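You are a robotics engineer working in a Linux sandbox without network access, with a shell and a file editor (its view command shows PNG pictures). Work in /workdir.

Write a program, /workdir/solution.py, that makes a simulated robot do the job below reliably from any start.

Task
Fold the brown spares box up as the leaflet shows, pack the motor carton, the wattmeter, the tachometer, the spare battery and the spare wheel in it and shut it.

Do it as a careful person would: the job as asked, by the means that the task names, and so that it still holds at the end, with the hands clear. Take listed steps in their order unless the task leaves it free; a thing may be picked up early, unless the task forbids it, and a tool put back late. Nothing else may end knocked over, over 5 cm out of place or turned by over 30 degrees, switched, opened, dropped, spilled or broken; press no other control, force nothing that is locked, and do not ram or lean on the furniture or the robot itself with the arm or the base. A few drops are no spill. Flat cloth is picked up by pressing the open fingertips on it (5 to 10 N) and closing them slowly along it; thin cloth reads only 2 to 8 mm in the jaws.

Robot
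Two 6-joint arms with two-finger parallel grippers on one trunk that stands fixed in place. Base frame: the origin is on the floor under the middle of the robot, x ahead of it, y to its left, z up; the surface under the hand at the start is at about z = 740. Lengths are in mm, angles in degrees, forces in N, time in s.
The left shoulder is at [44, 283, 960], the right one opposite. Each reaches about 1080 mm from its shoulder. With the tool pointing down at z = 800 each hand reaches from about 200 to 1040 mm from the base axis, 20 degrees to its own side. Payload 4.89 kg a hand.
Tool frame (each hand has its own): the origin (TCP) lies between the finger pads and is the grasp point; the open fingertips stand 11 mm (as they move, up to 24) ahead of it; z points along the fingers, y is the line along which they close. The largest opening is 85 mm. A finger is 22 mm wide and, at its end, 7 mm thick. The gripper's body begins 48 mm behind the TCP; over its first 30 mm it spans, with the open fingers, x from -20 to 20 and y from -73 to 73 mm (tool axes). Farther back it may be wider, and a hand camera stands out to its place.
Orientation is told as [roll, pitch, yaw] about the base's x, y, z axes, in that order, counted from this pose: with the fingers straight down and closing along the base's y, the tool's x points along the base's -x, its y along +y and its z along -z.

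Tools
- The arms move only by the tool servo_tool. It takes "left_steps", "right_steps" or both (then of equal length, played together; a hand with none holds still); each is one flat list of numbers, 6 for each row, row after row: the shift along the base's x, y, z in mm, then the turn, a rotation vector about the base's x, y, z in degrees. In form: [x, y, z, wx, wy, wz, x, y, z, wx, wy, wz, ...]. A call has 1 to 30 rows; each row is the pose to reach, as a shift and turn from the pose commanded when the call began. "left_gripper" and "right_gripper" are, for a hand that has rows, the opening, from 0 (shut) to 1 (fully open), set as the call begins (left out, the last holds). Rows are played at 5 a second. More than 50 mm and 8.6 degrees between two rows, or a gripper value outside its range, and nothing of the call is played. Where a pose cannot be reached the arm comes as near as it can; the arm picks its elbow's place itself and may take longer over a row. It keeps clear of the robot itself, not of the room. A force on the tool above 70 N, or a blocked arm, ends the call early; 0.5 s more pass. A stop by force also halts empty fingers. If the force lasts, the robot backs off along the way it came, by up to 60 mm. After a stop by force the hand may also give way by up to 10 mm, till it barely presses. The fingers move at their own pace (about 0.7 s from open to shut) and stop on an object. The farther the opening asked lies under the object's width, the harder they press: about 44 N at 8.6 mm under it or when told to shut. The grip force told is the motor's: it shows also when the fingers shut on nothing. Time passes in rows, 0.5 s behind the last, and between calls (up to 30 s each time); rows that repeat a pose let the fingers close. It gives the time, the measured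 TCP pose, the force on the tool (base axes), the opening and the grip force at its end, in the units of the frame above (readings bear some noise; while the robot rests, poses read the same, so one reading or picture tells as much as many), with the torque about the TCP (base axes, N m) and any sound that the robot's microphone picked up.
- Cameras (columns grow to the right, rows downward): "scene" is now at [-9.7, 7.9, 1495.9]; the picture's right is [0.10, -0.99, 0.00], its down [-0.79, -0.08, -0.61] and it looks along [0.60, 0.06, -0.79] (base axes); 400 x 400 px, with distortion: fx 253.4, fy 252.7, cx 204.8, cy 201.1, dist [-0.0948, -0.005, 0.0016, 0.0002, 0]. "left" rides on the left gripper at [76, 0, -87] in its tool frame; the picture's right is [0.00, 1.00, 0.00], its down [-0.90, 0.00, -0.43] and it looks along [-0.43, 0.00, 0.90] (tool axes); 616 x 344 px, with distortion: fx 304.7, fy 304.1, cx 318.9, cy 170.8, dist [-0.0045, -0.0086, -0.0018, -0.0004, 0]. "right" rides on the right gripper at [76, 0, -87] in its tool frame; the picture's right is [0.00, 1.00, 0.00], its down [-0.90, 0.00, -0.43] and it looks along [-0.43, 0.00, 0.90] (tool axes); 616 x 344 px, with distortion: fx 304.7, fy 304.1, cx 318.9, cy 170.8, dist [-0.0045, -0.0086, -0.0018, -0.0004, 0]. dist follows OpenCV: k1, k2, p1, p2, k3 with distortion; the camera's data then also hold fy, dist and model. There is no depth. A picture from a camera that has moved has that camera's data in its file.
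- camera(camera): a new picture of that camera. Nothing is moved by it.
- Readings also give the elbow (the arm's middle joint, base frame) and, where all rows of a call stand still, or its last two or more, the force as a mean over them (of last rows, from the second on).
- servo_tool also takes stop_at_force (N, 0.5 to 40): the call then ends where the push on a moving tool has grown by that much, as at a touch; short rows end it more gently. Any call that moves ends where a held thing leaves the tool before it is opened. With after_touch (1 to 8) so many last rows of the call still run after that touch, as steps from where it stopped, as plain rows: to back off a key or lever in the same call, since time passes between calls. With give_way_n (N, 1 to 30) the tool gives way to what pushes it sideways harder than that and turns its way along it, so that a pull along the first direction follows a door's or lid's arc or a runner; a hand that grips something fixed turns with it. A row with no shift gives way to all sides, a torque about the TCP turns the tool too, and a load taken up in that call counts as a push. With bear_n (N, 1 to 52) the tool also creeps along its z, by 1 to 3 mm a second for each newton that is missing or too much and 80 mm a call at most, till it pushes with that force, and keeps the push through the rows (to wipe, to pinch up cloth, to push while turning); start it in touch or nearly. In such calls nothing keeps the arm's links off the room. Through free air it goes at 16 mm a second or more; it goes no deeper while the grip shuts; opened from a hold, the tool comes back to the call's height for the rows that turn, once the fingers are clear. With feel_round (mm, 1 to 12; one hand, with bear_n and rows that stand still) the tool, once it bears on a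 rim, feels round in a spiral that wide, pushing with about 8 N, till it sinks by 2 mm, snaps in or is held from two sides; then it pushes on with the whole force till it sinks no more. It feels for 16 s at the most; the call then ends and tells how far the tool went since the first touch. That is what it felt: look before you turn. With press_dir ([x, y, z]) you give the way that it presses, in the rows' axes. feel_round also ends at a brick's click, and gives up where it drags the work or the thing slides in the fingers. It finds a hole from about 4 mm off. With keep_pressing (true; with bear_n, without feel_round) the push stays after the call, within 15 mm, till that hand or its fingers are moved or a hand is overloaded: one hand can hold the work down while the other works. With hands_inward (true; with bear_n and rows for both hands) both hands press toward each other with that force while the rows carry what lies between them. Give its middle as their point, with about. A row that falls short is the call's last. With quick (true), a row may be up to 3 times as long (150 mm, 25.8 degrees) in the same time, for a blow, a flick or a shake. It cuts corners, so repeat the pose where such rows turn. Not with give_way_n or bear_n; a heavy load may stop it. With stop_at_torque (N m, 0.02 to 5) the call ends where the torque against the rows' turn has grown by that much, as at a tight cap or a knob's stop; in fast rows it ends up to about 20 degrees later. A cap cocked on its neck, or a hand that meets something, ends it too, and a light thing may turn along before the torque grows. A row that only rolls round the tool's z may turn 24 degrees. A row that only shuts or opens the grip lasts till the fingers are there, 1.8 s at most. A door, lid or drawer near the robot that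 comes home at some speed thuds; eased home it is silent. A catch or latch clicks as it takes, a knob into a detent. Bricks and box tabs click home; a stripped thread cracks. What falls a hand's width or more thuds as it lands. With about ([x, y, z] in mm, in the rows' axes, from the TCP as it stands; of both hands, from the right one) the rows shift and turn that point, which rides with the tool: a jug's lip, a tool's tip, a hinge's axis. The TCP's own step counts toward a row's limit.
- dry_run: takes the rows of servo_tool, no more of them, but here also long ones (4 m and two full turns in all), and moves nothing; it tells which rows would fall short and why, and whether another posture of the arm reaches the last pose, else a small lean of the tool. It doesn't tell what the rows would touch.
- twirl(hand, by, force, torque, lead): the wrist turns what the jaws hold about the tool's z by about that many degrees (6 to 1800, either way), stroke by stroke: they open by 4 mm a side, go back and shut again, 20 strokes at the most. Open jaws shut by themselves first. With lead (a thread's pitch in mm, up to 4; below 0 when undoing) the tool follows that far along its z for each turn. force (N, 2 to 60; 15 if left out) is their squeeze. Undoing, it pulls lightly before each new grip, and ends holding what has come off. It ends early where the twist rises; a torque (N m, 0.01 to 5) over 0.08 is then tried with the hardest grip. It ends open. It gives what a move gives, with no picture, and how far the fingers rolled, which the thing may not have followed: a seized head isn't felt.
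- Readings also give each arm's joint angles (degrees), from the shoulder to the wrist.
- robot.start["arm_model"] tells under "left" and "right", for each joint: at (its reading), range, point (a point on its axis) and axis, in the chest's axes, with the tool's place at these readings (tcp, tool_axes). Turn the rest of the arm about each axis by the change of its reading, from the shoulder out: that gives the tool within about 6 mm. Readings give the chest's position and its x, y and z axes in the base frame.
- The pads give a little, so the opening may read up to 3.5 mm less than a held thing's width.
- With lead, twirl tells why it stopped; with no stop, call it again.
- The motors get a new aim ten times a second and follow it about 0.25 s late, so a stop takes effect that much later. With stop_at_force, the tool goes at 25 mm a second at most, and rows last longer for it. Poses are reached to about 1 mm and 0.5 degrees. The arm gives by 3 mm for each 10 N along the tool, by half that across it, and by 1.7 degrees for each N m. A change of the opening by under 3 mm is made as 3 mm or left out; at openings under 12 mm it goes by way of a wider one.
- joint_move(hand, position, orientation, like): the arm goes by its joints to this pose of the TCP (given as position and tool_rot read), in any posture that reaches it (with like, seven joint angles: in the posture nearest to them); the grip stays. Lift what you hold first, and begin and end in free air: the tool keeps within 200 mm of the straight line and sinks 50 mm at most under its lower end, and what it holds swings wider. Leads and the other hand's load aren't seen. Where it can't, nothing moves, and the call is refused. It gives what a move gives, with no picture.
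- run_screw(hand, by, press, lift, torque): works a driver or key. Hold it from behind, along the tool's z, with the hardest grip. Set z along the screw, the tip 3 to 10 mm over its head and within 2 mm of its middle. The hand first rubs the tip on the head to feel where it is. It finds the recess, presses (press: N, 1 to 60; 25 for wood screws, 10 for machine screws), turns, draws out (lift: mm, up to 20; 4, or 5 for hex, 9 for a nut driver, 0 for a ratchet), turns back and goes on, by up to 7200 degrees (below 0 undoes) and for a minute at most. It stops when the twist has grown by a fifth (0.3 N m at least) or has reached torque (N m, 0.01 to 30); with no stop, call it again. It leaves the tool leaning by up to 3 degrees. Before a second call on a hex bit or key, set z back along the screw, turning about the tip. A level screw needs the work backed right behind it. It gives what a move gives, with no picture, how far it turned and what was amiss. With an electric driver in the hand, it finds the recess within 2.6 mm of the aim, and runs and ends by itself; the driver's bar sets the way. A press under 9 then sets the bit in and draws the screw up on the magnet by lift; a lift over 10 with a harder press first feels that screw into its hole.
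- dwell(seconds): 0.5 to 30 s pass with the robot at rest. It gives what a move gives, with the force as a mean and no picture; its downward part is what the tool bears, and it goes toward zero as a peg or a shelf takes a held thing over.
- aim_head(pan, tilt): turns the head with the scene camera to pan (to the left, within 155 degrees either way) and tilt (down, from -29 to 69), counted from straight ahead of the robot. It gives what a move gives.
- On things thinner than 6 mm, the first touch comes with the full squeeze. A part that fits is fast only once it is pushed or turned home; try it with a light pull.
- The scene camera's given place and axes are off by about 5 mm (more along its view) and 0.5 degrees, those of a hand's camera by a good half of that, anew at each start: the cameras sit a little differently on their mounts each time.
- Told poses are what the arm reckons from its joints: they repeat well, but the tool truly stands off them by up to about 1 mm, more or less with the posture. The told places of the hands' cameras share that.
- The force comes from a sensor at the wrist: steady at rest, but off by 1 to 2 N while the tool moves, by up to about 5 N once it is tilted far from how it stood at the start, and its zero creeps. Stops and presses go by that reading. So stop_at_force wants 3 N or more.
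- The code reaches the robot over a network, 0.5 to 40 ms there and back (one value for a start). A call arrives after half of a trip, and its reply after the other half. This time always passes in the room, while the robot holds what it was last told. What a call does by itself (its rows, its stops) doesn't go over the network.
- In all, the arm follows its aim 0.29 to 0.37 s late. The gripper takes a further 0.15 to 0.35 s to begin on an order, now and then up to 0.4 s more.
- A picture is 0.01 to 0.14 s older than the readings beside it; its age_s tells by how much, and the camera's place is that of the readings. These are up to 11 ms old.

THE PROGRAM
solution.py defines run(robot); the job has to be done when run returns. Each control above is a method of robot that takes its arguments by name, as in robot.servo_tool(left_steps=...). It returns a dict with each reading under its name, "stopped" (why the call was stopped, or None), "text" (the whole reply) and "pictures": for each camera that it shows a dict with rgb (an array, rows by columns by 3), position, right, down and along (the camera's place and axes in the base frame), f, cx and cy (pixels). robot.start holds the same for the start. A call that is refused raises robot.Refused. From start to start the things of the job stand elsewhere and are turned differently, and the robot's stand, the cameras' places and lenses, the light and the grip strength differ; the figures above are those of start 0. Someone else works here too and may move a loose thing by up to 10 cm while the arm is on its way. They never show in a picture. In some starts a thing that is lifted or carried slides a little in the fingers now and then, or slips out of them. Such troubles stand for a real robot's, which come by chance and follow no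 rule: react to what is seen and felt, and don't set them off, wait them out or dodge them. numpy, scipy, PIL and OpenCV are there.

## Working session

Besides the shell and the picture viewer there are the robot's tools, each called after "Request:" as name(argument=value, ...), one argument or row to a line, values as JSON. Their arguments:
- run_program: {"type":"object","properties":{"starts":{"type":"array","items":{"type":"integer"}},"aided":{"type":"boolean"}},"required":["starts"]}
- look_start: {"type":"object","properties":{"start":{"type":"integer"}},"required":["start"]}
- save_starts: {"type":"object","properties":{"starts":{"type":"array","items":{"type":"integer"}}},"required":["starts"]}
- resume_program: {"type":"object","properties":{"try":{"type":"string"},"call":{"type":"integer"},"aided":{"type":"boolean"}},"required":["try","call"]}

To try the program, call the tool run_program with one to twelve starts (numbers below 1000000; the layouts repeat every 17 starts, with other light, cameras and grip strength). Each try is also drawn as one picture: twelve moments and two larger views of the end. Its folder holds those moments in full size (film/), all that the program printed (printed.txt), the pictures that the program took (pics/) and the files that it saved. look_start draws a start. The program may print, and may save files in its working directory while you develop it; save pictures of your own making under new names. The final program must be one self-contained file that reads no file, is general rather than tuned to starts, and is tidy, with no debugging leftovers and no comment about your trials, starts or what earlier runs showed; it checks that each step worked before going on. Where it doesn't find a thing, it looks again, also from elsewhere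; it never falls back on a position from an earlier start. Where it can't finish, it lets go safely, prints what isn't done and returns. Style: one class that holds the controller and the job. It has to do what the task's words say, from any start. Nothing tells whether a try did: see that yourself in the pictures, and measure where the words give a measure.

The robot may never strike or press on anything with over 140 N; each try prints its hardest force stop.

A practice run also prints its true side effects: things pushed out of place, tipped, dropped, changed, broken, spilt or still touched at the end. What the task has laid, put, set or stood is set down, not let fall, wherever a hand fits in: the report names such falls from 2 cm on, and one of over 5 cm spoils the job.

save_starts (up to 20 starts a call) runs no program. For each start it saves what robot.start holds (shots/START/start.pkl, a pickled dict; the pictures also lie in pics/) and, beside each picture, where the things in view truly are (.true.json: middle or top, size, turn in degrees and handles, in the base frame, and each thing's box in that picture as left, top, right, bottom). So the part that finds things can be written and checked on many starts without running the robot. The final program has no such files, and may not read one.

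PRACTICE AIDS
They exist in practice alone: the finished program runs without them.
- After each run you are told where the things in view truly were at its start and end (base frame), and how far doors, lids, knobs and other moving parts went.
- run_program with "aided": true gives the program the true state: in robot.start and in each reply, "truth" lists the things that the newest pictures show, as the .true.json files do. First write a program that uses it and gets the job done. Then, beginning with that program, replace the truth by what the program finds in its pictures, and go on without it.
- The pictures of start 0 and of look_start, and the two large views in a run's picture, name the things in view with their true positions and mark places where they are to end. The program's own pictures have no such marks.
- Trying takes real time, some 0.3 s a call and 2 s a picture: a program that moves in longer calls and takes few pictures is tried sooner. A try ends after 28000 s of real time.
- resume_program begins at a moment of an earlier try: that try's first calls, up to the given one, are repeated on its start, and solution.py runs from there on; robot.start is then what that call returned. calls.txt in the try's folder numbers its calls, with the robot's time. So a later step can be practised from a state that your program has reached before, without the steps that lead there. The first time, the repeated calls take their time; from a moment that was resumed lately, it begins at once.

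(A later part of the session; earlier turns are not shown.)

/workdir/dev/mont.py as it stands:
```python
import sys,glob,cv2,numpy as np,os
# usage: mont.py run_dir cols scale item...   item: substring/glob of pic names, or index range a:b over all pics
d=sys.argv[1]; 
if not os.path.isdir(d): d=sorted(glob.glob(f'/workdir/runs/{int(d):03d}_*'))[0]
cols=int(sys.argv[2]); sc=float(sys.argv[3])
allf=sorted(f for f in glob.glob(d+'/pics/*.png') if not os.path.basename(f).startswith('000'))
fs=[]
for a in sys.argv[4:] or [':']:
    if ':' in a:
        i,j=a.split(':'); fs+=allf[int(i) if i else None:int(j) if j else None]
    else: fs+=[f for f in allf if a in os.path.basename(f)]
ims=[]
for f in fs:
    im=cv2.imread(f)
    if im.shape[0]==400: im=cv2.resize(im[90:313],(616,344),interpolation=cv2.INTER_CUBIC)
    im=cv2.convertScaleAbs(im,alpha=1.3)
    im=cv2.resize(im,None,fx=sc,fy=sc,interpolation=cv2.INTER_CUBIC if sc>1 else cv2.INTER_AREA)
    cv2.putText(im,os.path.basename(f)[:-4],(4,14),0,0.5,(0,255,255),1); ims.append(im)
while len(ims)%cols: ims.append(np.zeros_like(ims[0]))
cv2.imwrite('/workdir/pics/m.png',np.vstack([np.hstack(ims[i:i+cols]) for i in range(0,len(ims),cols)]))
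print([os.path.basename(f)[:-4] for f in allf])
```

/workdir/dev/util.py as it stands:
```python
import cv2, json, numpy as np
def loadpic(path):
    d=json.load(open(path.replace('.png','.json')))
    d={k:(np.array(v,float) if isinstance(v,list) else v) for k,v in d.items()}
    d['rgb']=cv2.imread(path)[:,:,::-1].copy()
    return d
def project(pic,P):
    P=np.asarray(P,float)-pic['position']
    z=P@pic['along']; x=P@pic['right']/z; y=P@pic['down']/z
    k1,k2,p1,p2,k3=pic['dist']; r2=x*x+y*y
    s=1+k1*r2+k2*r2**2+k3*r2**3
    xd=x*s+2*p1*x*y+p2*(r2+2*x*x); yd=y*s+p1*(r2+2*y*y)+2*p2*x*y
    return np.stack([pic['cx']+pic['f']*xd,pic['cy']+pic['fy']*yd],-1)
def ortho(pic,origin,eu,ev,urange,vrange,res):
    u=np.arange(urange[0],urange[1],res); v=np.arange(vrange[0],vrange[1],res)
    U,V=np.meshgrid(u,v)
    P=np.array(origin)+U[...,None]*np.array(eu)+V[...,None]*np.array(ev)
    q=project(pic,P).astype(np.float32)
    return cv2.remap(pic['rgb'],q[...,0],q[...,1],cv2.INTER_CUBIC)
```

```bash
cd /workdir && for f in e5 e6 e7 e14 e15 e11 e16 e17 e18; do echo "=== $f"; cat dev/$f.py; done; cat dev/layout.py
```

```text
=== e5
def run(robot):
    s = Job(robot); s.setframe(640,-114,-0.6)
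    RL = rx(-25)@DOWN
    H=V(-91.5,-25,0)
    s.transit(left=(V(35,65,12),RL), right=s.edge_start(H,-U,54,1)[-1], lg=0, rg=60/85)
    s.pin('left'); s.show('pin')
    R0,C=s.lift('right',H,-U,54,1)
    s.overfold('right',H,-U,54,R0,C,152,wait=5); s.look('right')
    s.away('left',(0,15,60))
    R=rz(90)@DOWN
    s.transit(z=85,left=(V(0,120,120),RL),right=(V(-93,-25,22),R),rg=.6)
    s.move(right=[(V(-91,-25,22),R)],rg=0,hold=4); s.show('grip')
    s.move(right=[(V(-161,-60,22),R)],step=15); s.show('drag')
    s.away('right',(0,0,0),.5); s.away('right',(0,0,70)); s.look('right')
    b=s.T['box']; s.setframe(b['centre'][0],b['centre'][1],-0.6)
    H=V(91.5,-25,0)
    s.transit(left=(V(-30,65,12),RL), right=s.edge_start(H,U,54,-1)[-1], lg=0, rg=60/85)
    s.pin('left'); s.show('pin')
    R0,C=s.lift('right',H,U,54,-1)
    s.overfold('right',H,U,54,R0,C,152,wait=5); s.look('right')
    s.away('left',(0,15,60))
    RR = rx(20)@DOWN
    s.transit(left=(V(-60,140,100),DOWN), right=(V(0,-65,12),RR), rg=0)
    s.pin('right',20)
    s.ear('left',-1,1,150,wait=3); s.look('left')
    s.ear('left',1,1,150,wait=3); s.look('left')
    s.away('right',(0,-15,60))
    s.transit(right=(V(60,-140,100),DOWN), left=(V(0,30,12),rx(-20)@DOWN))
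    s.pin('left',20)
    s.ear('right',1,-1,150,wait=3); s.look('right')
    s.ear('right',-1,-1,150,wait=3); s.look('right')
    s.away('left',(0,15,70))
    b=s.T['box']; s.setframe(b['centre'][0],b['centre'][1],-0.6)
    H=V(0,96.5,0)
    s.transit(left=s.edge_start(H,W_,112.5,1,44)[-1], right=(V(0,-50,12),RR), lg=44/85)
    s.pin('right',25); s.look('right')
    R0,C=s.lift('left',H,W_,112.5,1,44,push=8); s.ang()
    R0 = mk(W_); C = V(-11,0,reach(44))
    s.move(left=[at(V(0,v,z),R0,C) for v,z in ((175,72),(150,88),(125,96),(98,98),(85,96))], step=12); s.show('a'); s.ang()
    s.look('left','right')
=== e6
def run(robot):
    s = Job(robot); s.setframe(572,-151,-0.6)
    s.look('right')
    w=54
    R0 = mk(W_); C = V(-11,0,reach(w))
    s.move(left=[at(V(0,v,z),R0,C) for v,z in ((85,96),(72,90),(60,80),(53,70),(49,62))], step=6, lg=w/85); s.show('kink'); s.ang()
    A = V(0,-w/2,reach(w))     # pad edge of the inner finger
    p = s.aim('left'); I = p[0]+p[1]@A; print(I)
    I1 = V(-15,57,62)
    s.move(left=[at(I+(I1-I)*k, rz(90*k)@R0, A) for k in np.linspace(0,1,12)[1:]]); s.show('yaw'); s.ang()
    s.move(left=[at(V(-15,v,z), rx(-t)@DOWN, A) for v,z,t in ((57,62,8),(57,60,16),(55,55,20))], step=6); s.show('tilt'); s.ang()
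    s.look('left')
    for v,z,t in ((51,45,18),(48,33,12),(46,22,6),(45,10,0)):
        s.move(left=[at(V(-15,v,z), rx(-t)@DOWN, A)], step=6); s.show('down'); s.ang()
    s.look('right','left')
    for w in (44,34,24,15,6):
        s.move(left=[(V(-15,98.5-max(w,9)/2,8-reach(w)),DOWN)],lg=w/85,hold=1); s.show('c'); s.ang()
    s.look('right','left')
=== e7
def run(robot):
    s = Job(robot); s.setframe(573,-150,-0.6)
    s.look('right')
    K=V(-11,0,0); T=46
    def P(t,z,v=92.3): return at(V(-30,v,z), ry(t)@DOWN, K)
    def rep(tag): s.show(tag); s.ang(); print('   ',s.r['left_grasp_force'],s.r['left_torque'],[(k,s.r[k]) for k in s.r if 'sound' in k or 'hear' in k])
    s.move(left=[P(0,12),P(0,16)],lg=11/85,hold=1)
    s.move(left=[P(T,18)],hold=1)
    s.move(left=[P(T,18)],hold=4,lg=4/85); rep('pinch')
    for z in (8,0,-6,-12,-17):
        s.move(left=[P(T,z)],hold=1,step=4); rep('press')
        if s.force('left')[2]>50: break
    s.move(left=[P(T,z)],hold=3,lg=14/85); rep('ease')
    s.move(left=[P(T,28)],hold=1); rep('up')
    s.move(left=[P(T,30)],lg=.5,hold=3); rep('open')
    s.away('left',(0,0,90)); s.ang()
=== e14
def run(robot):
    s = Job(robot); s.setframe(573,-150,-0.6)
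    s.cmd['right']=s.toworld((s.tip('right'),rx(20)@DOWN))
    s.away('right',(0,-15,80))
    RL=rx(-20)@DOWN
    H=V(0,-96.5,0); L=281.5
    s.transit(right=s.edge_start(H,-W_,L,-1,60)[-1], rg=60/85)
    s.transit(left=(V(0,-25,12),RL), lg=0)
    s.pin('left',25); s.look('right')
    R0,C=s.lift('right',H,-W_,L,-1,60,push=8,top=6); s.ang()
    def P(a,t,ov,r=L-1.5): return at(H-W_*r*cs(a)+Z*r*sn(a), rx(t)@R0, C-V(0,0,ov))
    s.move(right=[P(7,15,11),P(8,30,12),P(9,50,13),P(11,50,22)],step=10); s.show('under'); s.ang()
    s.move(right=[P(a,50,26) for a in (20,30,40)],step=25); s.show('40'); s.ang()
    s.look('scene')
    s.move(right=[P(a,t,30) for a,t in ((50,45),(60,38),(70,30),(80,25),(90,20),(100,15),(106,15))],step=25,hold=5); s.show('up'); s.ang()
    s.move(right=[P(a,t,30) for a,t in ((80,20),(65,30),(50,35))],step=35); s.show('back'); s.ang()
    s.look('scene')
    s.move(right=[(V(0,-300,310),R0),(V(0,-140,310),DOWN),(V(0,-140,215),DOWN)],rg=0); s.show('over'); s.ang()
    s.move(right=[(H+V(0,-205*cs(a)+10*sn(a),205*sn(a)+3),rx(20*(1-a/70))@DOWN) for a in (70,60,50,40,30,20,10,0)],step=25,hold=15); s.show('flat'); s.ang()
    s.away('right',(0,-15,110)); s.look('right','scene')
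    s.away('left',(0,15,70)); s.look('right','scene')
    s.transit(left=(V(10,-195,12),RL),right=(V(-60,-340,110),DOWN))
    s.pin('left',35); s.show('pin'); s.look('right','scene')
=== e15
def run(robot):
    s = Job(robot); s.setframe(575,-150,-0.5)
    RL=rx(-20)@DOWN; L=45
    s.cmd['left']=s.toworld((s.tip('left'),RL))
    def leave(): s.away('left',(0,15,60)); s.transit(left=(V(0,-60,110),RL))
    for H,e,cam,pin,amax in ((V(-88,-268,0),-U,1,V(10,-195,12),162),(V(88,-268,0),U,-1,V(-10,-195,12),162),(V(0,-333.4,0),-W_,1,V(0,-235,12),116)):
        leave()
        s.transit(z=80,right=s.edge_start(H,e,L,cam)[-1], rg=60/85)
        s.transit(left=(pin,RL)); s.pin('left',33)
        R0,C=s.lift('right',H,e,L,cam)
        s.overfold('right',H,e,L,R0,C,amax,wait=5); s.look('right')
        b=s.T.get('box')
        if b: s.setframe(b['centre'][0],b['centre'][1],-0.8)
    leave()
    def F(be,la,ph=69,d=16):
        p=V(0,-96.5,1.5); a=0
        for l,b in ((53.5,be),(183.4,la),(d,ph)):
            a+=b; p=p+l*V(0,-cs(a),sn(a))
        return (p,rx(90-a)@DOWN)
    s.transit(z=90,right=F(0,0,d=60),rg=40/85)
    s.transit(left=(V(0,-25,12),RL)); s.pin('left',25)
    s.move(right=[F(0,0)]); s.move(right=[F(0,0)],rg=0,hold=3); s.show('pinch'); s.look('right')
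    s.move(right=[F(b,l) for b,l in ((2,4),(8,8),(20,10),(35,10),(50,10),(56,10))],step=25,hold=10); s.show('60'); s.ang()
    s.look('scene')
    s.move(right=[F(b,l) for b,l in ((40,10),(25,8))],step=25); s.show('60'); s.ang()
    s.move(right=[F(25,8)],rg=.5,hold=3); s.move(right=[F(25,8,d=80)],hold=2); s.look('scene')
=== e11
def run(robot):
    s = Job(robot); s.setframe(580,-155,-1.0)
    H=V(0,-96.5,0); L=242.5
    s.transit(right=(V(0,-380,110),DOWN))
    s.transit(right=s.edge_start(H,-W_,L,-1,60)[-1], rg=60/85)
    s.transit(left=(V(0,10,12),rx(-25)@DOWN))
    s.pin('left',25); s.look('right')
    R0,C=s.lift('right',H,-W_,L,-1,60,push=9,top=7); s.ang()
    def P(a,t,ov,r=L-1.5): return at(H-W_*r*cs(a)+Z*r*sn(a), rx(t)@R0, C-V(0,0,ov))
    s.move(right=[P(8,15,11),P(9,30,12),P(10,50,13),P(12,50,22)],step=10); s.show('under'); s.ang()
    s.move(right=[P(a,50,24) for a in (20,30,40)],step=25); s.show('40'); s.ang()
    s.look('scene')
    C=V(11,0,0)
    def P(a,t,ov,r=L-1.5): return at(H-W_*r*cs(a)+Z*r*sn(a), rx(t)@R0, C-V(0,0,ov))
    s.move(right=[P(a,t,24) for a,t in ((50,45),(60,38),(70,30),(80,25),(90,20))],step=25,hold=2,rg=0); s.show('up'); s.ang()
    G=V(0,-96.5,54)
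    def Q(th,t=20,r=165): return at(G+W_*(r*cs(th)-3*sn(th))+Z*(r*sn(th)+3*cs(th)), rx(t)@R0, C)
    s.move(right=[Q(th) for th in (85,80,70,60)],step=20,hold=2); s.show('60'); s.ang()
    s.look('scene')
=== e16
def run(robot):
    s = Job(robot); s.setframe(584,-156,-1.0)
    RL=rx(-20)@DOWN
    s.cmd['left']=s.toworld((s.tip('left'),RL))
    R0=mk(W_); C=V(11,0,0); H=V(0,-96.5,0); L=237
    def P(a,t,ov,r=L): return at(H-W_*r*cs(a)+Z*r*sn(a), rx(t)@R0, C-V(0,0,ov))
    s.transit(right=(V(0,-400,150),DOWN),rg=0)
    s.transit(right=(V(0,-375,10),rx(50)@R0))
    s.move(right=[(V(0,-320,10),rx(50)@R0)],step=10); s.show('under'); s.ang()
    s.move(right=[P(a,50,28) for a in (12,20,30,40)],step=25); s.show('40'); s.ang()
    s.move(right=[P(a,t,30) for a,t in ((50,45),(60,38),(70,30),(80,25),(90,20),(100,20),(108,20))],step=25,hold=20); s.show('up'); s.ang()
    s.move(right=[P(a,t,30) for a,t in ((90,20),(80,25),(65,35),(50,45),(35,50),(20,50))],step=20); s.show('back'); s.ang()
    s.move(right=[(V(0,-380,60),rx(50)@R0)]); s.look('scene')
    s.away('left',(0,15,70)); s.transit(left=(V(0,300,200),mk(W_))); s.look('left','scene')
    T=dict(s.T)
    def item(n):
        t=T[n]; p=s.B.T@(np.array(t['centre'])-s.O); return p,t['yaw']+1.0
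    for n,w,goal,gy in (('motor carton',45,(-47,33),0),('wattmeter',42,(35,-49),-90),('tachometer',42,(-35,-49),-90),('spread',0,0,0),('spare battery',34,(0,-43),-90),('spare wheel',52,(30,45),-90)):
        if n=='spread':
            R=mk(W_)
            s.transit(z=85,left=(V(0,-49,9),R),lg=0); s.show('sp')
            s.move(left=[(V(-26,-49,9),R),(V(26,-49,9),R),(V(0,-49,9),R)],step=8); s.show('sp')
            continue
        p,y=item(n); y=(y+135)%180-135
        if n=='spare wheel': y=-90
        R=rz(y)@DOWN
        s.transit(z=95,left=(V(p[0],p[1],4),R),lg=(w+16)/85)
        s.move(left=[s.aim('left')],hold=2); f0=s.force('left')
        s.move(left=[s.aim('left')],lg=0,hold=3); s.show(n)
        s.move(left=[(V(p[0],p[1],95),R)],hold=4); print('  weight',s.force('left')-f0)
        R=rz(gy)@DOWN
        s.transit(z=95,left=(V(*goal,16),R)); s.show('over')
        s.move(left=[(V(*goal,3),R)],step=2,stop_at_force=4); s.show('set')
        s.move(left=[s.aim('left')],lg=(w+7)/85,hold=2)
        s.move(left=[(V(*goal,95),R)])
    s.transit(left=(V(0,-30,170),mk(W_))); s.look('left','scene')
    for n in ('motor carton','wattmeter','tachometer','spare battery','spare wheel'):
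        T=s.T
        if n in T: print(n,*item(n))
=== e17
def run(robot):
    s = Job(robot); s.setframe(586,-155,-1.7)
    R=mk(W_)
    s.transit(left=(V(-25,300,170),R)); s.look('left')
    p=s.B.T@(np.array(s.T['spare wheel']['centre'])-s.O); print(p)
    s.transit(z=95,left=(V(p[0],p[1],3),R),lg=68/85)
    for w in (54,50,46,42):
        s.move(left=[s.aim('left')],lg=w/85,hold=3); print(w,s.r['left_opening'],s.r['left_grasp_force'],s.force('left').round(1))
    s.look('left')
    s.move(left=[(V(p[0],p[1],95),R)],hold=4); print(s.r['left_opening'],s.r['left_grasp_force'])
    s.look('left')
    s.transit(z=95,left=(V(30,45,6),R)); s.show('over')
    s.move(left=[s.aim('left')],lg=59/85,hold=2)
    s.move(left=[(V(30,45,95),R)]); s.look('left')
    # closing
    C=V(-11,0,0)
    s.transit(left=at(V(0,100,18),rx(-32)@R,C),lg=0); s.show('stop')
    R0=mk(W_); Cr=V(11,0,0); H=V(0,-96.5,0); L=237
    def P(a,t,ov,r=L): return at(H-W_*r*cs(a)+Z*r*sn(a), rx(t)@R0, Cr-V(0,0,ov))
    s.move(right=[P(a,t,30) for a,t in ((20,50),(35,50),(50,50),(60,48),(70,45),(80,45),(90,45),(100,45))],step=25); s.show('up'); s.ang()
    G=V(0,-96.5,55)
    def Q(th,t=45,r=150): return at(G+W_*(r*cs(th)-1.5*sn(th))+Z*(r*sn(th)+1.5*cs(th)), rx(t)@R0, Cr*(1 if th>t else -1))
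    s.move(right=[Q(th) for th in (70,60,50,40,30,20)],step=12,hold=2); s.show('20'); s.ang()
    s.look('left','scene')
    s.move(left=[at(V(0,120,60),rx(-20)@R,C),at(V(0,115,59),rx(-8)@R,C),at(V(0,84,59),rx(-8)@R,C)],step=8,hold=2); s.show('tuck'); s.ang()
    s.look('scene')
    for th in (15,12,9):
        s.move(right=[Q(th)],step=5,hold=1); s.show('th%d'%th); s.ang()
    s.move(left=[at(V(0,125,62),rx(-20)@R,C)],step=15); s.show('out'); s.ang()
    for th in (4,0,-1.5):
        s.move(right=[Q(th)],step=5,hold=1); s.show('th%d'%th); s.ang()
    s.move(right=[s.aim('right')],hold=25); s.show('held'); s.ang()
    s.move(right=[Q(20)],step=5,hold=1); s.look('scene')
    s.move(right=[s.aim('right')],hold=25); s.look('scene')
    robot.dwell(seconds=20); s.look('scene')
=== e18
def run(robot):
    s = Job(robot); s.frame_truth()
    far = s.O[1] < -400
    if not far: s.transit(left=(V(-60,330,230),DOWN),lg=1)
    for p,y in (((-70,-90,230),0),((0,-230,190),90),((-70,-90,230),0),((0,20,190),-90),((-60,60,110),0),((-60,-260,110),0)):
        s.move(right=[(V(*p),rz(y)@DOWN)],rg=1,hold=1); s.look('right')
    h='right' if far else 'left'
    if not far: s.transit(right=(V(-60,-400,230),DOWN))
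    for p,y in (((-40,60,190),0),((0,60,190),-90),((-20,300,200),0),((40,250,170),-90),((100,240,90),0),((0,320,70),-90)):
        s.move(**{h:[(V(*p),rz(y)@DOWN)],h[0]+'g':1},hold=1); s.look(h)
    s.look('scene')
import numpy as np, itertools, sys
from scipy.optimize import minimize
rng=np.random.default_rng(int(sys.argv[1]))
# half length (tool x), half width (closing)
IT={'tacho':(39,21),'watt':(39,21),'carton':(30,22.5),'batt':(44,17),'wheel':(26,26)}
N=list(IT)
def rect(c,a,hx,hy,off=(0,0)):
    x=np.array([np.cos(a),np.sin(a)]); y=np.array([-x[1],x[0]])
    c=c+off[0]*x+off[1]*y
    return np.array([c+sx*hx*x+sy*hy*y for sx,sy in((1,1),(-1,1),(-1,-1),(1,-1))]),np.array([x,y])
def gap(A,B):
    if len(A)==3: A,B=B,A
    if len(B)==3:
        c=B[0]; P,ax=A; m=P.mean(0); h=np.abs((P[0]-m)@ax.T); q=np.abs((c-m)@ax.T)-h
        return np.linalg.norm(np.maximum(q,0))+min(q.max(),0)-26
    ax=np.vstack([A[1],B[1]]); a=A[0]@ax.T; b=B[0]@ax.T
    return np.maximum(a.min(0)-b.max(0),b.min(0)-a.max(0)).max()
def cons(p,order):
    out=[]; S={}
    for i,n in enumerate(N):
        c=p[3*i:3*i+2]; a=p[3*i+2]/40; hx,hy=IT[n]
        S[n]=(c,0,0) if n=='wheel' else rect(c,a,hx,hy)
        P=c+26*np.array([[1,0],[0,1],[-1,0],[0,-1]]) if n=='wheel' else S[n][0]
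        out+=list(83-np.abs(P[:,0]))+list(79-P[:,1])+list(P[:,1]+93)
        Hh=rect(c,a,14,hy+3+27)[0]
        out+=list(90-np.abs(Hh[:,0]))+list(88.5-Hh[:,1])+list(Hh[:,1]+93)
        S[n+'F']=[rect(c,a,11,8,(0,s*(hy+8))) for s in(1,-1)]
    for i,n in enumerate(order):
        for m in order[:i]:
            out.append(gap(S[n],S[m])/1.4)
            out+=[gap(F,S[m])/1.4 for F in S[n+'F']]
    return np.array(out)
best=[]
import time; t0=time.time()
while time.time()-t0<200:
    order=list(rng.permutation(N))
    p=np.concatenate([[rng.uniform(-45,45),rng.uniform(-45,45),rng.uniform(0,np.pi)*40] for n in N]+[[-20]])
    r=minimize(lambda q:-q[-1],p,jac=lambda q:np.r_[np.zeros(15),-1],constraints=dict(type='ineq',fun=lambda q:cons(q[:-1],order)-q[-1]),method='SLSQP',options=dict(maxiter=60))
    best.append((cons(r.x[:-1],order).min(),order,r.x))
best.sort(key=lambda b:-b[0]); print(len(best))
for c,o,p in best[:5]: print(round(c,2),[(str(n),*[round(float(x)) for x in (*p[3*N.index(n):3*N.index(n)+2],np.degrees(p[3*N.index(n)+2]/40)%180)]) for n in o])
```

```bash
cd /workdir && python3 dev/mont.py runs/038_start4 3 0.7 : && python3 -c "
import pickle
d=pickle.load(open('shots/1/start.pkl','rb'))
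print(d.keys())
print({k:(v if k!='rgb' else v.shape) for k,v in d['pictures']['left'].items()})
print(d['arm_model'])
"
```

```text
['003_right', '006_right', '008_right', '011_right', '013_right', '016_right', '019_left', '022_left', '024_left', '027_left', '029_left', '032_left', '033_scene']
dict_keys(['stopped', 'text', 'time_s', 'left_position', 'left_tool_rot', 'left_contact_force', 'left_torque', 'left_opening', 'left_grasp_force', 'left_joint angles', 'left_elbow', 'right_position', 'right_tool_rot', 'right_contact_force', 'right_torque', 'right_opening', 'right_grasp_force', 'right_joint angles', 'right_elbow', 'chest position', 'chest axes', 'head pan, tilt', 'pictures', 'arm_model'])
{'position': array([ 366.6,  341.9, 1079.2]), 'right': array([ 0.0027,  1.    , -0.0032]), 'down': array([ 0.9021, -0.0011,  0.4315]), 'along': array([ 0.4315, -0.0041, -0.9021]), 'f': 304.7, 'cx': 318.9, 'cy': 170.8, 'fy': 304.1, 'dist': array([-0.0045, -0.0086, -0.0018, -0.0004,  0.    ]), 'model': 'radial', 'age_s': 0.024, 'rgb': (344, 616, 3)}
{'left': {'at': [-8.54, -13.46, 0.0, 124.16, 110.75, 89.85, -8.64], 'range': [[-170.0, 170.0], [-95.0, 112.0], [0.0, 0.0], [2.0, 164.0], [-66.0, 273.0], [-170.0, 170.0], [-175.0, 175.0]], 'point': [[60.0, 420.0, 0.0], [80.5, 283.5, 0.0], [80.5, 283.5, 0.0], [-36.8, 398.4, 413.3], [325.8, 452.9, 274.8], [344.7, 327.3, 274.8], [443.7, 341.9, 174.8]], 'axis': [[0.0, 0.0, -1.0], [-0.1486, 0.9889, 0.0], [0.0, 0.0, 0.0], [-0.1486, 0.9889, 0.0], [0.1486, -0.9889, 0.0], [0.9889, 0.1486, 0.0007], [-0.0011, 0.0024, 1.0]], 'slides': [False, False, False, False, False, False, False], 'tcp': [443.9, 341.5, 32.8], 'tool_axes': [[-1.0, 0.0017, -0.0011], [0.0017, 1.0, -0.0024], [0.0011, -0.0024, -1.0]]}, 'right': {'at': [14.8, 7.71, 0.0, 99.91, 107.55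, 89.97, 14.82], 'range': [[-170.0, 170.0], [-95.0, 112.0], [0.0, 0.0], [2.0, 164.0], [-66.0, 273.0], [-170.0, 170.0], [-175.0, 175.0]], 'point': [[60.0, -420.0, 0.0], [24.8, -286.6, 0.0], [24.8, -286.6, 0.0], [113.3, -398.7, 421.2], [474.5, -303.3, 302.5], [442.1, -180.5, 302.5], [538.7, -154.9, 202.4]], 'axis': [[0.0, 0.0, 1.0], [-0.2554, 0.9668, 0.0], [0.0, 0.0, 0.0], [-0.2554, 0.9668, 0.0], [0.2554, -0.9668, 0.0], [-0.9668, -0.2554, 0.0011], [-0.0012, 0.0003, -1.0]], 'slides': [False, False, False, False, False, False, False], 'tcp': [538.5, -154.9, 60.4], 'tool_axes': [[-1.0, 0.0004, 0.0012], [0.0004, 1.0, 0.0003], [-0.0012, 0.0003, -1.0]]}}
```

View /workdir/pics/m.png

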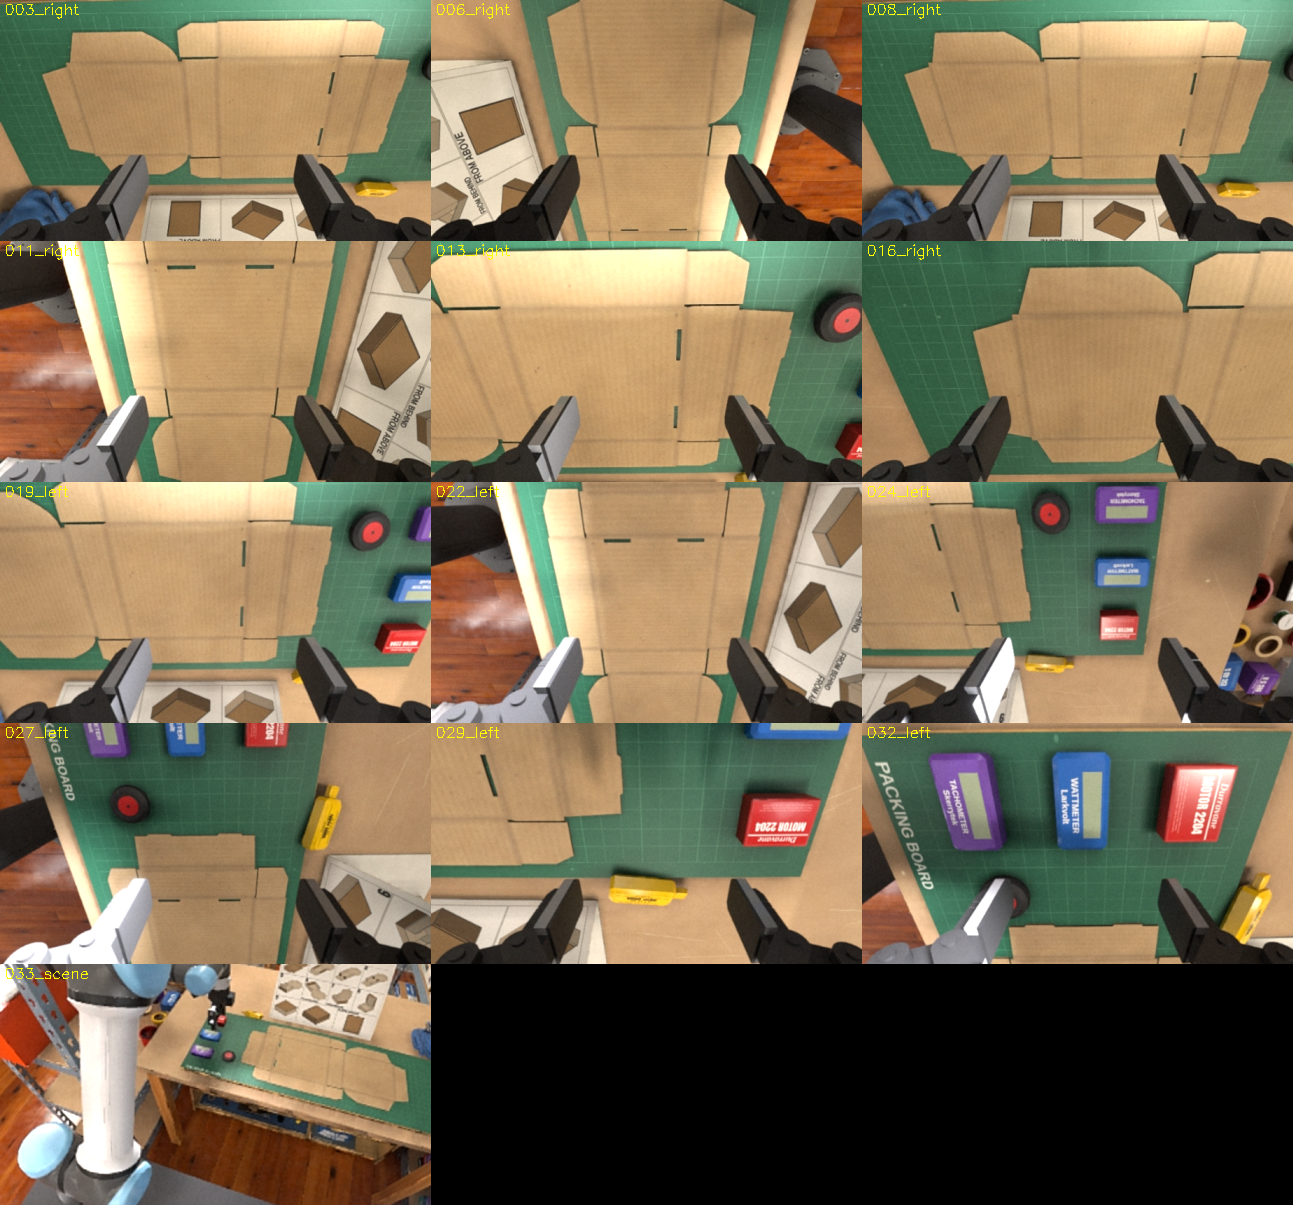

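```bash
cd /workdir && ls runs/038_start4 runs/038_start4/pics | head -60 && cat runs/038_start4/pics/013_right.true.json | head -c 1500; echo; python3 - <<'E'
import json,glob
for s in range(17):
    T={}
    for f in sorted(glob.glob(f'shots/{s}/pics/*.true.json')):
        d=json.load(open(f))
        for t in (d if isinstance(d,list) else d.get('things',d.get('truth',[]))): T[t['name']]=t
    if s==0: print(list(T))
    b=T.get('brown spares box'); 
    print(s,b and (b['centre'],b['yaw']),[ (T[n]['centre'],T[n]['yaw']) for n in T if 'battery' in n])
E
```

```text
runs/038_start4:
calls.txt
film
film.png
pics
printed.txt
solution.py

runs/038_start4/pics:
000_left.json
000_left.png
000_right.json
000_right.png
000_scene.json
000_scene.png
003_right.json
003_right.png
006_right.json
006_right.png
008_right.json
008_right.png
011_right.json
011_right.png
013_right.json
013_right.png
016_right.json
016_right.png
019_left.json
019_left.png
022_left.json
022_left.png
024_left.json
024_left.png
027_left.json
027_left.png
029_left.json
029_left.png
032_left.json
032_left.png
033_scene.json
033_scene.png

['brown spares box', 'motor carton', 'brown spares box inside', 'wattmeter', 'tachometer', 'spare battery', 'spare wheel', 'brown spares box back wall', 'packing board', 'brown spares box right side', 'brown spares box right back ear', 'brown spares box left side', 'brown spares box left back ear', 'brown spares box lid', 'brown spares box front wall', 'brown spares box right lid wing']
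0 ([604.0, -151.0, 756.0], -174.0) [([807.0, 161.0, 766.0], -4.0)]
1 ([640.0, -114.0, 756.0], 179.0) [([736.0, 128.0, 766.0], -178.0)]
2 ([735.0, -49.0, 756.0], -179.0) [([890.0, 234.0, 766.0], -61.0)]
3 ([687.0, -125.0, 756.0], -179.0) [([846.0, 131.0, 766.0], 56.0)]
4 ([696.0, -43.0, 756.0], -180.0) [([871.0, 191.0, 761.0], 80.0)]
5 ([677.0, 57.0, 756.0], 180.0) [([827.0, 286.0, 766.0], -32.0)]
6 ([735.0, 26.0, 756.0], 180.0) [([824.0, 288.0, 766.0], -104.0)]
7 ([743.0, -117.0, 756.0], -180.0) [([805.0, 141.0, 766.0], 0.0)]
8 ([639.0, -103.0, 756.0], 178.0) [([756.0, 137.0, 766.0], -21.0)]
9 ([685.0, -108.0, 756.0], 178.0) [([850.0, 135.0, 766.0], -89.0)]
10 ([639.0, -99.0, 756.0], -179.0) [([700.0, 160.0, 766.0], 1.0)]
11 ([744.0, -6.0, 756.0], -179.0) [([812.0, 251.0, 766.0], -173.0)]
12 ([685.0, -106.0, 756.0], -179.0) [([794.0, 179.0, 766.0], 4.0)]
13 ([784.0, -20.0, 756.0], -179.0) [([930.0, 244.0, 766.0], -76.0)]
14 ([628.0, -81.0, 756.0], -180.0) [([820.0, 174.0, 757.0], 91.0)]
15 ([688.0, -113.0, 756.0], 180.0) [([847.0, 137.0, 766.0], -24.0)]
16 ([470.0, -579.0, 756.0], 135.0) [([721.0, -535.0, 766.0], 131.0)]cat: runs/038_start4/pics/013_right.true.json: No such file or directory
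```

```bash
mkdir -p /workdir/sol && cd /workdir && grep -n "truly\|brown spares box \|packing board" runs/038_start4/printed.txt | head; cat runs/038_start4/printed.txt | head -20; python3 - <<'E'
import sys; sys.path.insert(0,'dev')
from util import *
import cv2
out=[]
for f,(v0,v1) in (('013_right',(-170,230)),('016_right',(-400,0))):
    p=loadpic(f'runs/038_start4/pics/{f}.png')
    im=ortho(p,(696,-43,758),(0,1,0),(1,0,0),(v0,v1),(-170,170),0.4)
    im=np.ascontiguousarray(im[:,:,::-1])
    for v in range(-400,240,50):
        x=int((v-v0)/0.4); cv2.line(im,(x,0),(x,12),(0,0,255),1); cv2.putText(im,str(v),(x+2,24),0,0.4,(0,0,255),1)
    for u in range(-150,151,50):
        y=int((u+170)/0.4); cv2.line(im,(0,y),(12,y),(0,0,255),1); cv2.putText(im,str(u),(14,y+4),0,0.4,(0,0,255),1)
    out.append(im)
cv2.imwrite('pics/a.png',np.hstack(out[::-1]))
E
```

```text
  look  n=4 ([696.0, -43.0, 756.0], -180.0, 0) BW=-0 IW=0 LBE=0 L=0 RBE=0 RLW=0 RS=0 WT=0
  look  n=6 ([696.0, -43.0, 756.0], -180.0, 0) BW=-0 IW=0 LBE=0 LLW=0 L=0 LF=0 RBE=0 RLW=0
  look  n=8 ([696.0, -43.0, 756.0], -180.0, 0) BW=-0 IW=0 LBE=0 L=0 RBE=0 RLW=0 RS=0 WT=0
  look  n=10 ([696.0, -43.0, 756.0], -180.0, 0) BW=-0 FW=-0 IW=0 LFE=-0 LS=0 RFE=-0 RS=0 WT=0
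  look  n=12 ([696.0, -43.0, 756.0], -180.0, 0) FW=-0 IW=0 LFE=-0 LS=0 RBE=0 RFE=-0 RS=0 WT=0
  look  n=14 ([696.0, -43.0, 756.0], -180.0, 0) BW=-0 LBE=0 LLW=0 L=0 LF=0 RBE=0 RLW=0 RS=0
  look  n=17 ([696.0, -43.0, 756.0], -180.0, 0) FW=-0 IW=0 LFE=-0 LS=0 LF=0 RFE=-0 RS=0 WT=0
  look  n=19 ([696.0, -43.0, 756.0], -180.0, 0) FW=-0 IW=0 LFE=-0 LS=0 LF=0 RFE=-0 RS=0 WT=0
  look  n=21 ([696.0, -43.0, 756.0], -180.0, 0) FW=-0 IW=0 LFE=-0 LLW=0 L=0 LF=0 RFE=-0 RLW=0 WT=0
  look  n=23 ([696.0, -43.0, 756.0], -180.0, 0) FW=-0 IW=0 LFE=-0 LS=0 L=0 LF=0 RFE=-0 RLW=0 WT=0
  look  n=25 ([696.0, -43.0, 756.0], -180.0, 0) FW=-0 IW=0 LFE=-0 LS=0 L=0 LF=0 RFE=-0 RLW=0 WT=0
  look  n=27 ([696.0, -43.0, 756.0], -180.0, 0) FW=-0 IW=0 LFE=-0 LLW=0 L=0 LF=0 RFE=-0 RLW=0 WT=0
  look  n=28 ([696.0, -43.0, 756.0], -180.0, 0) FW=-0 IW=0 LFE=-0 LLW=0 L=0 LF=0 RFE=-0 RLW=0 WT=0
```

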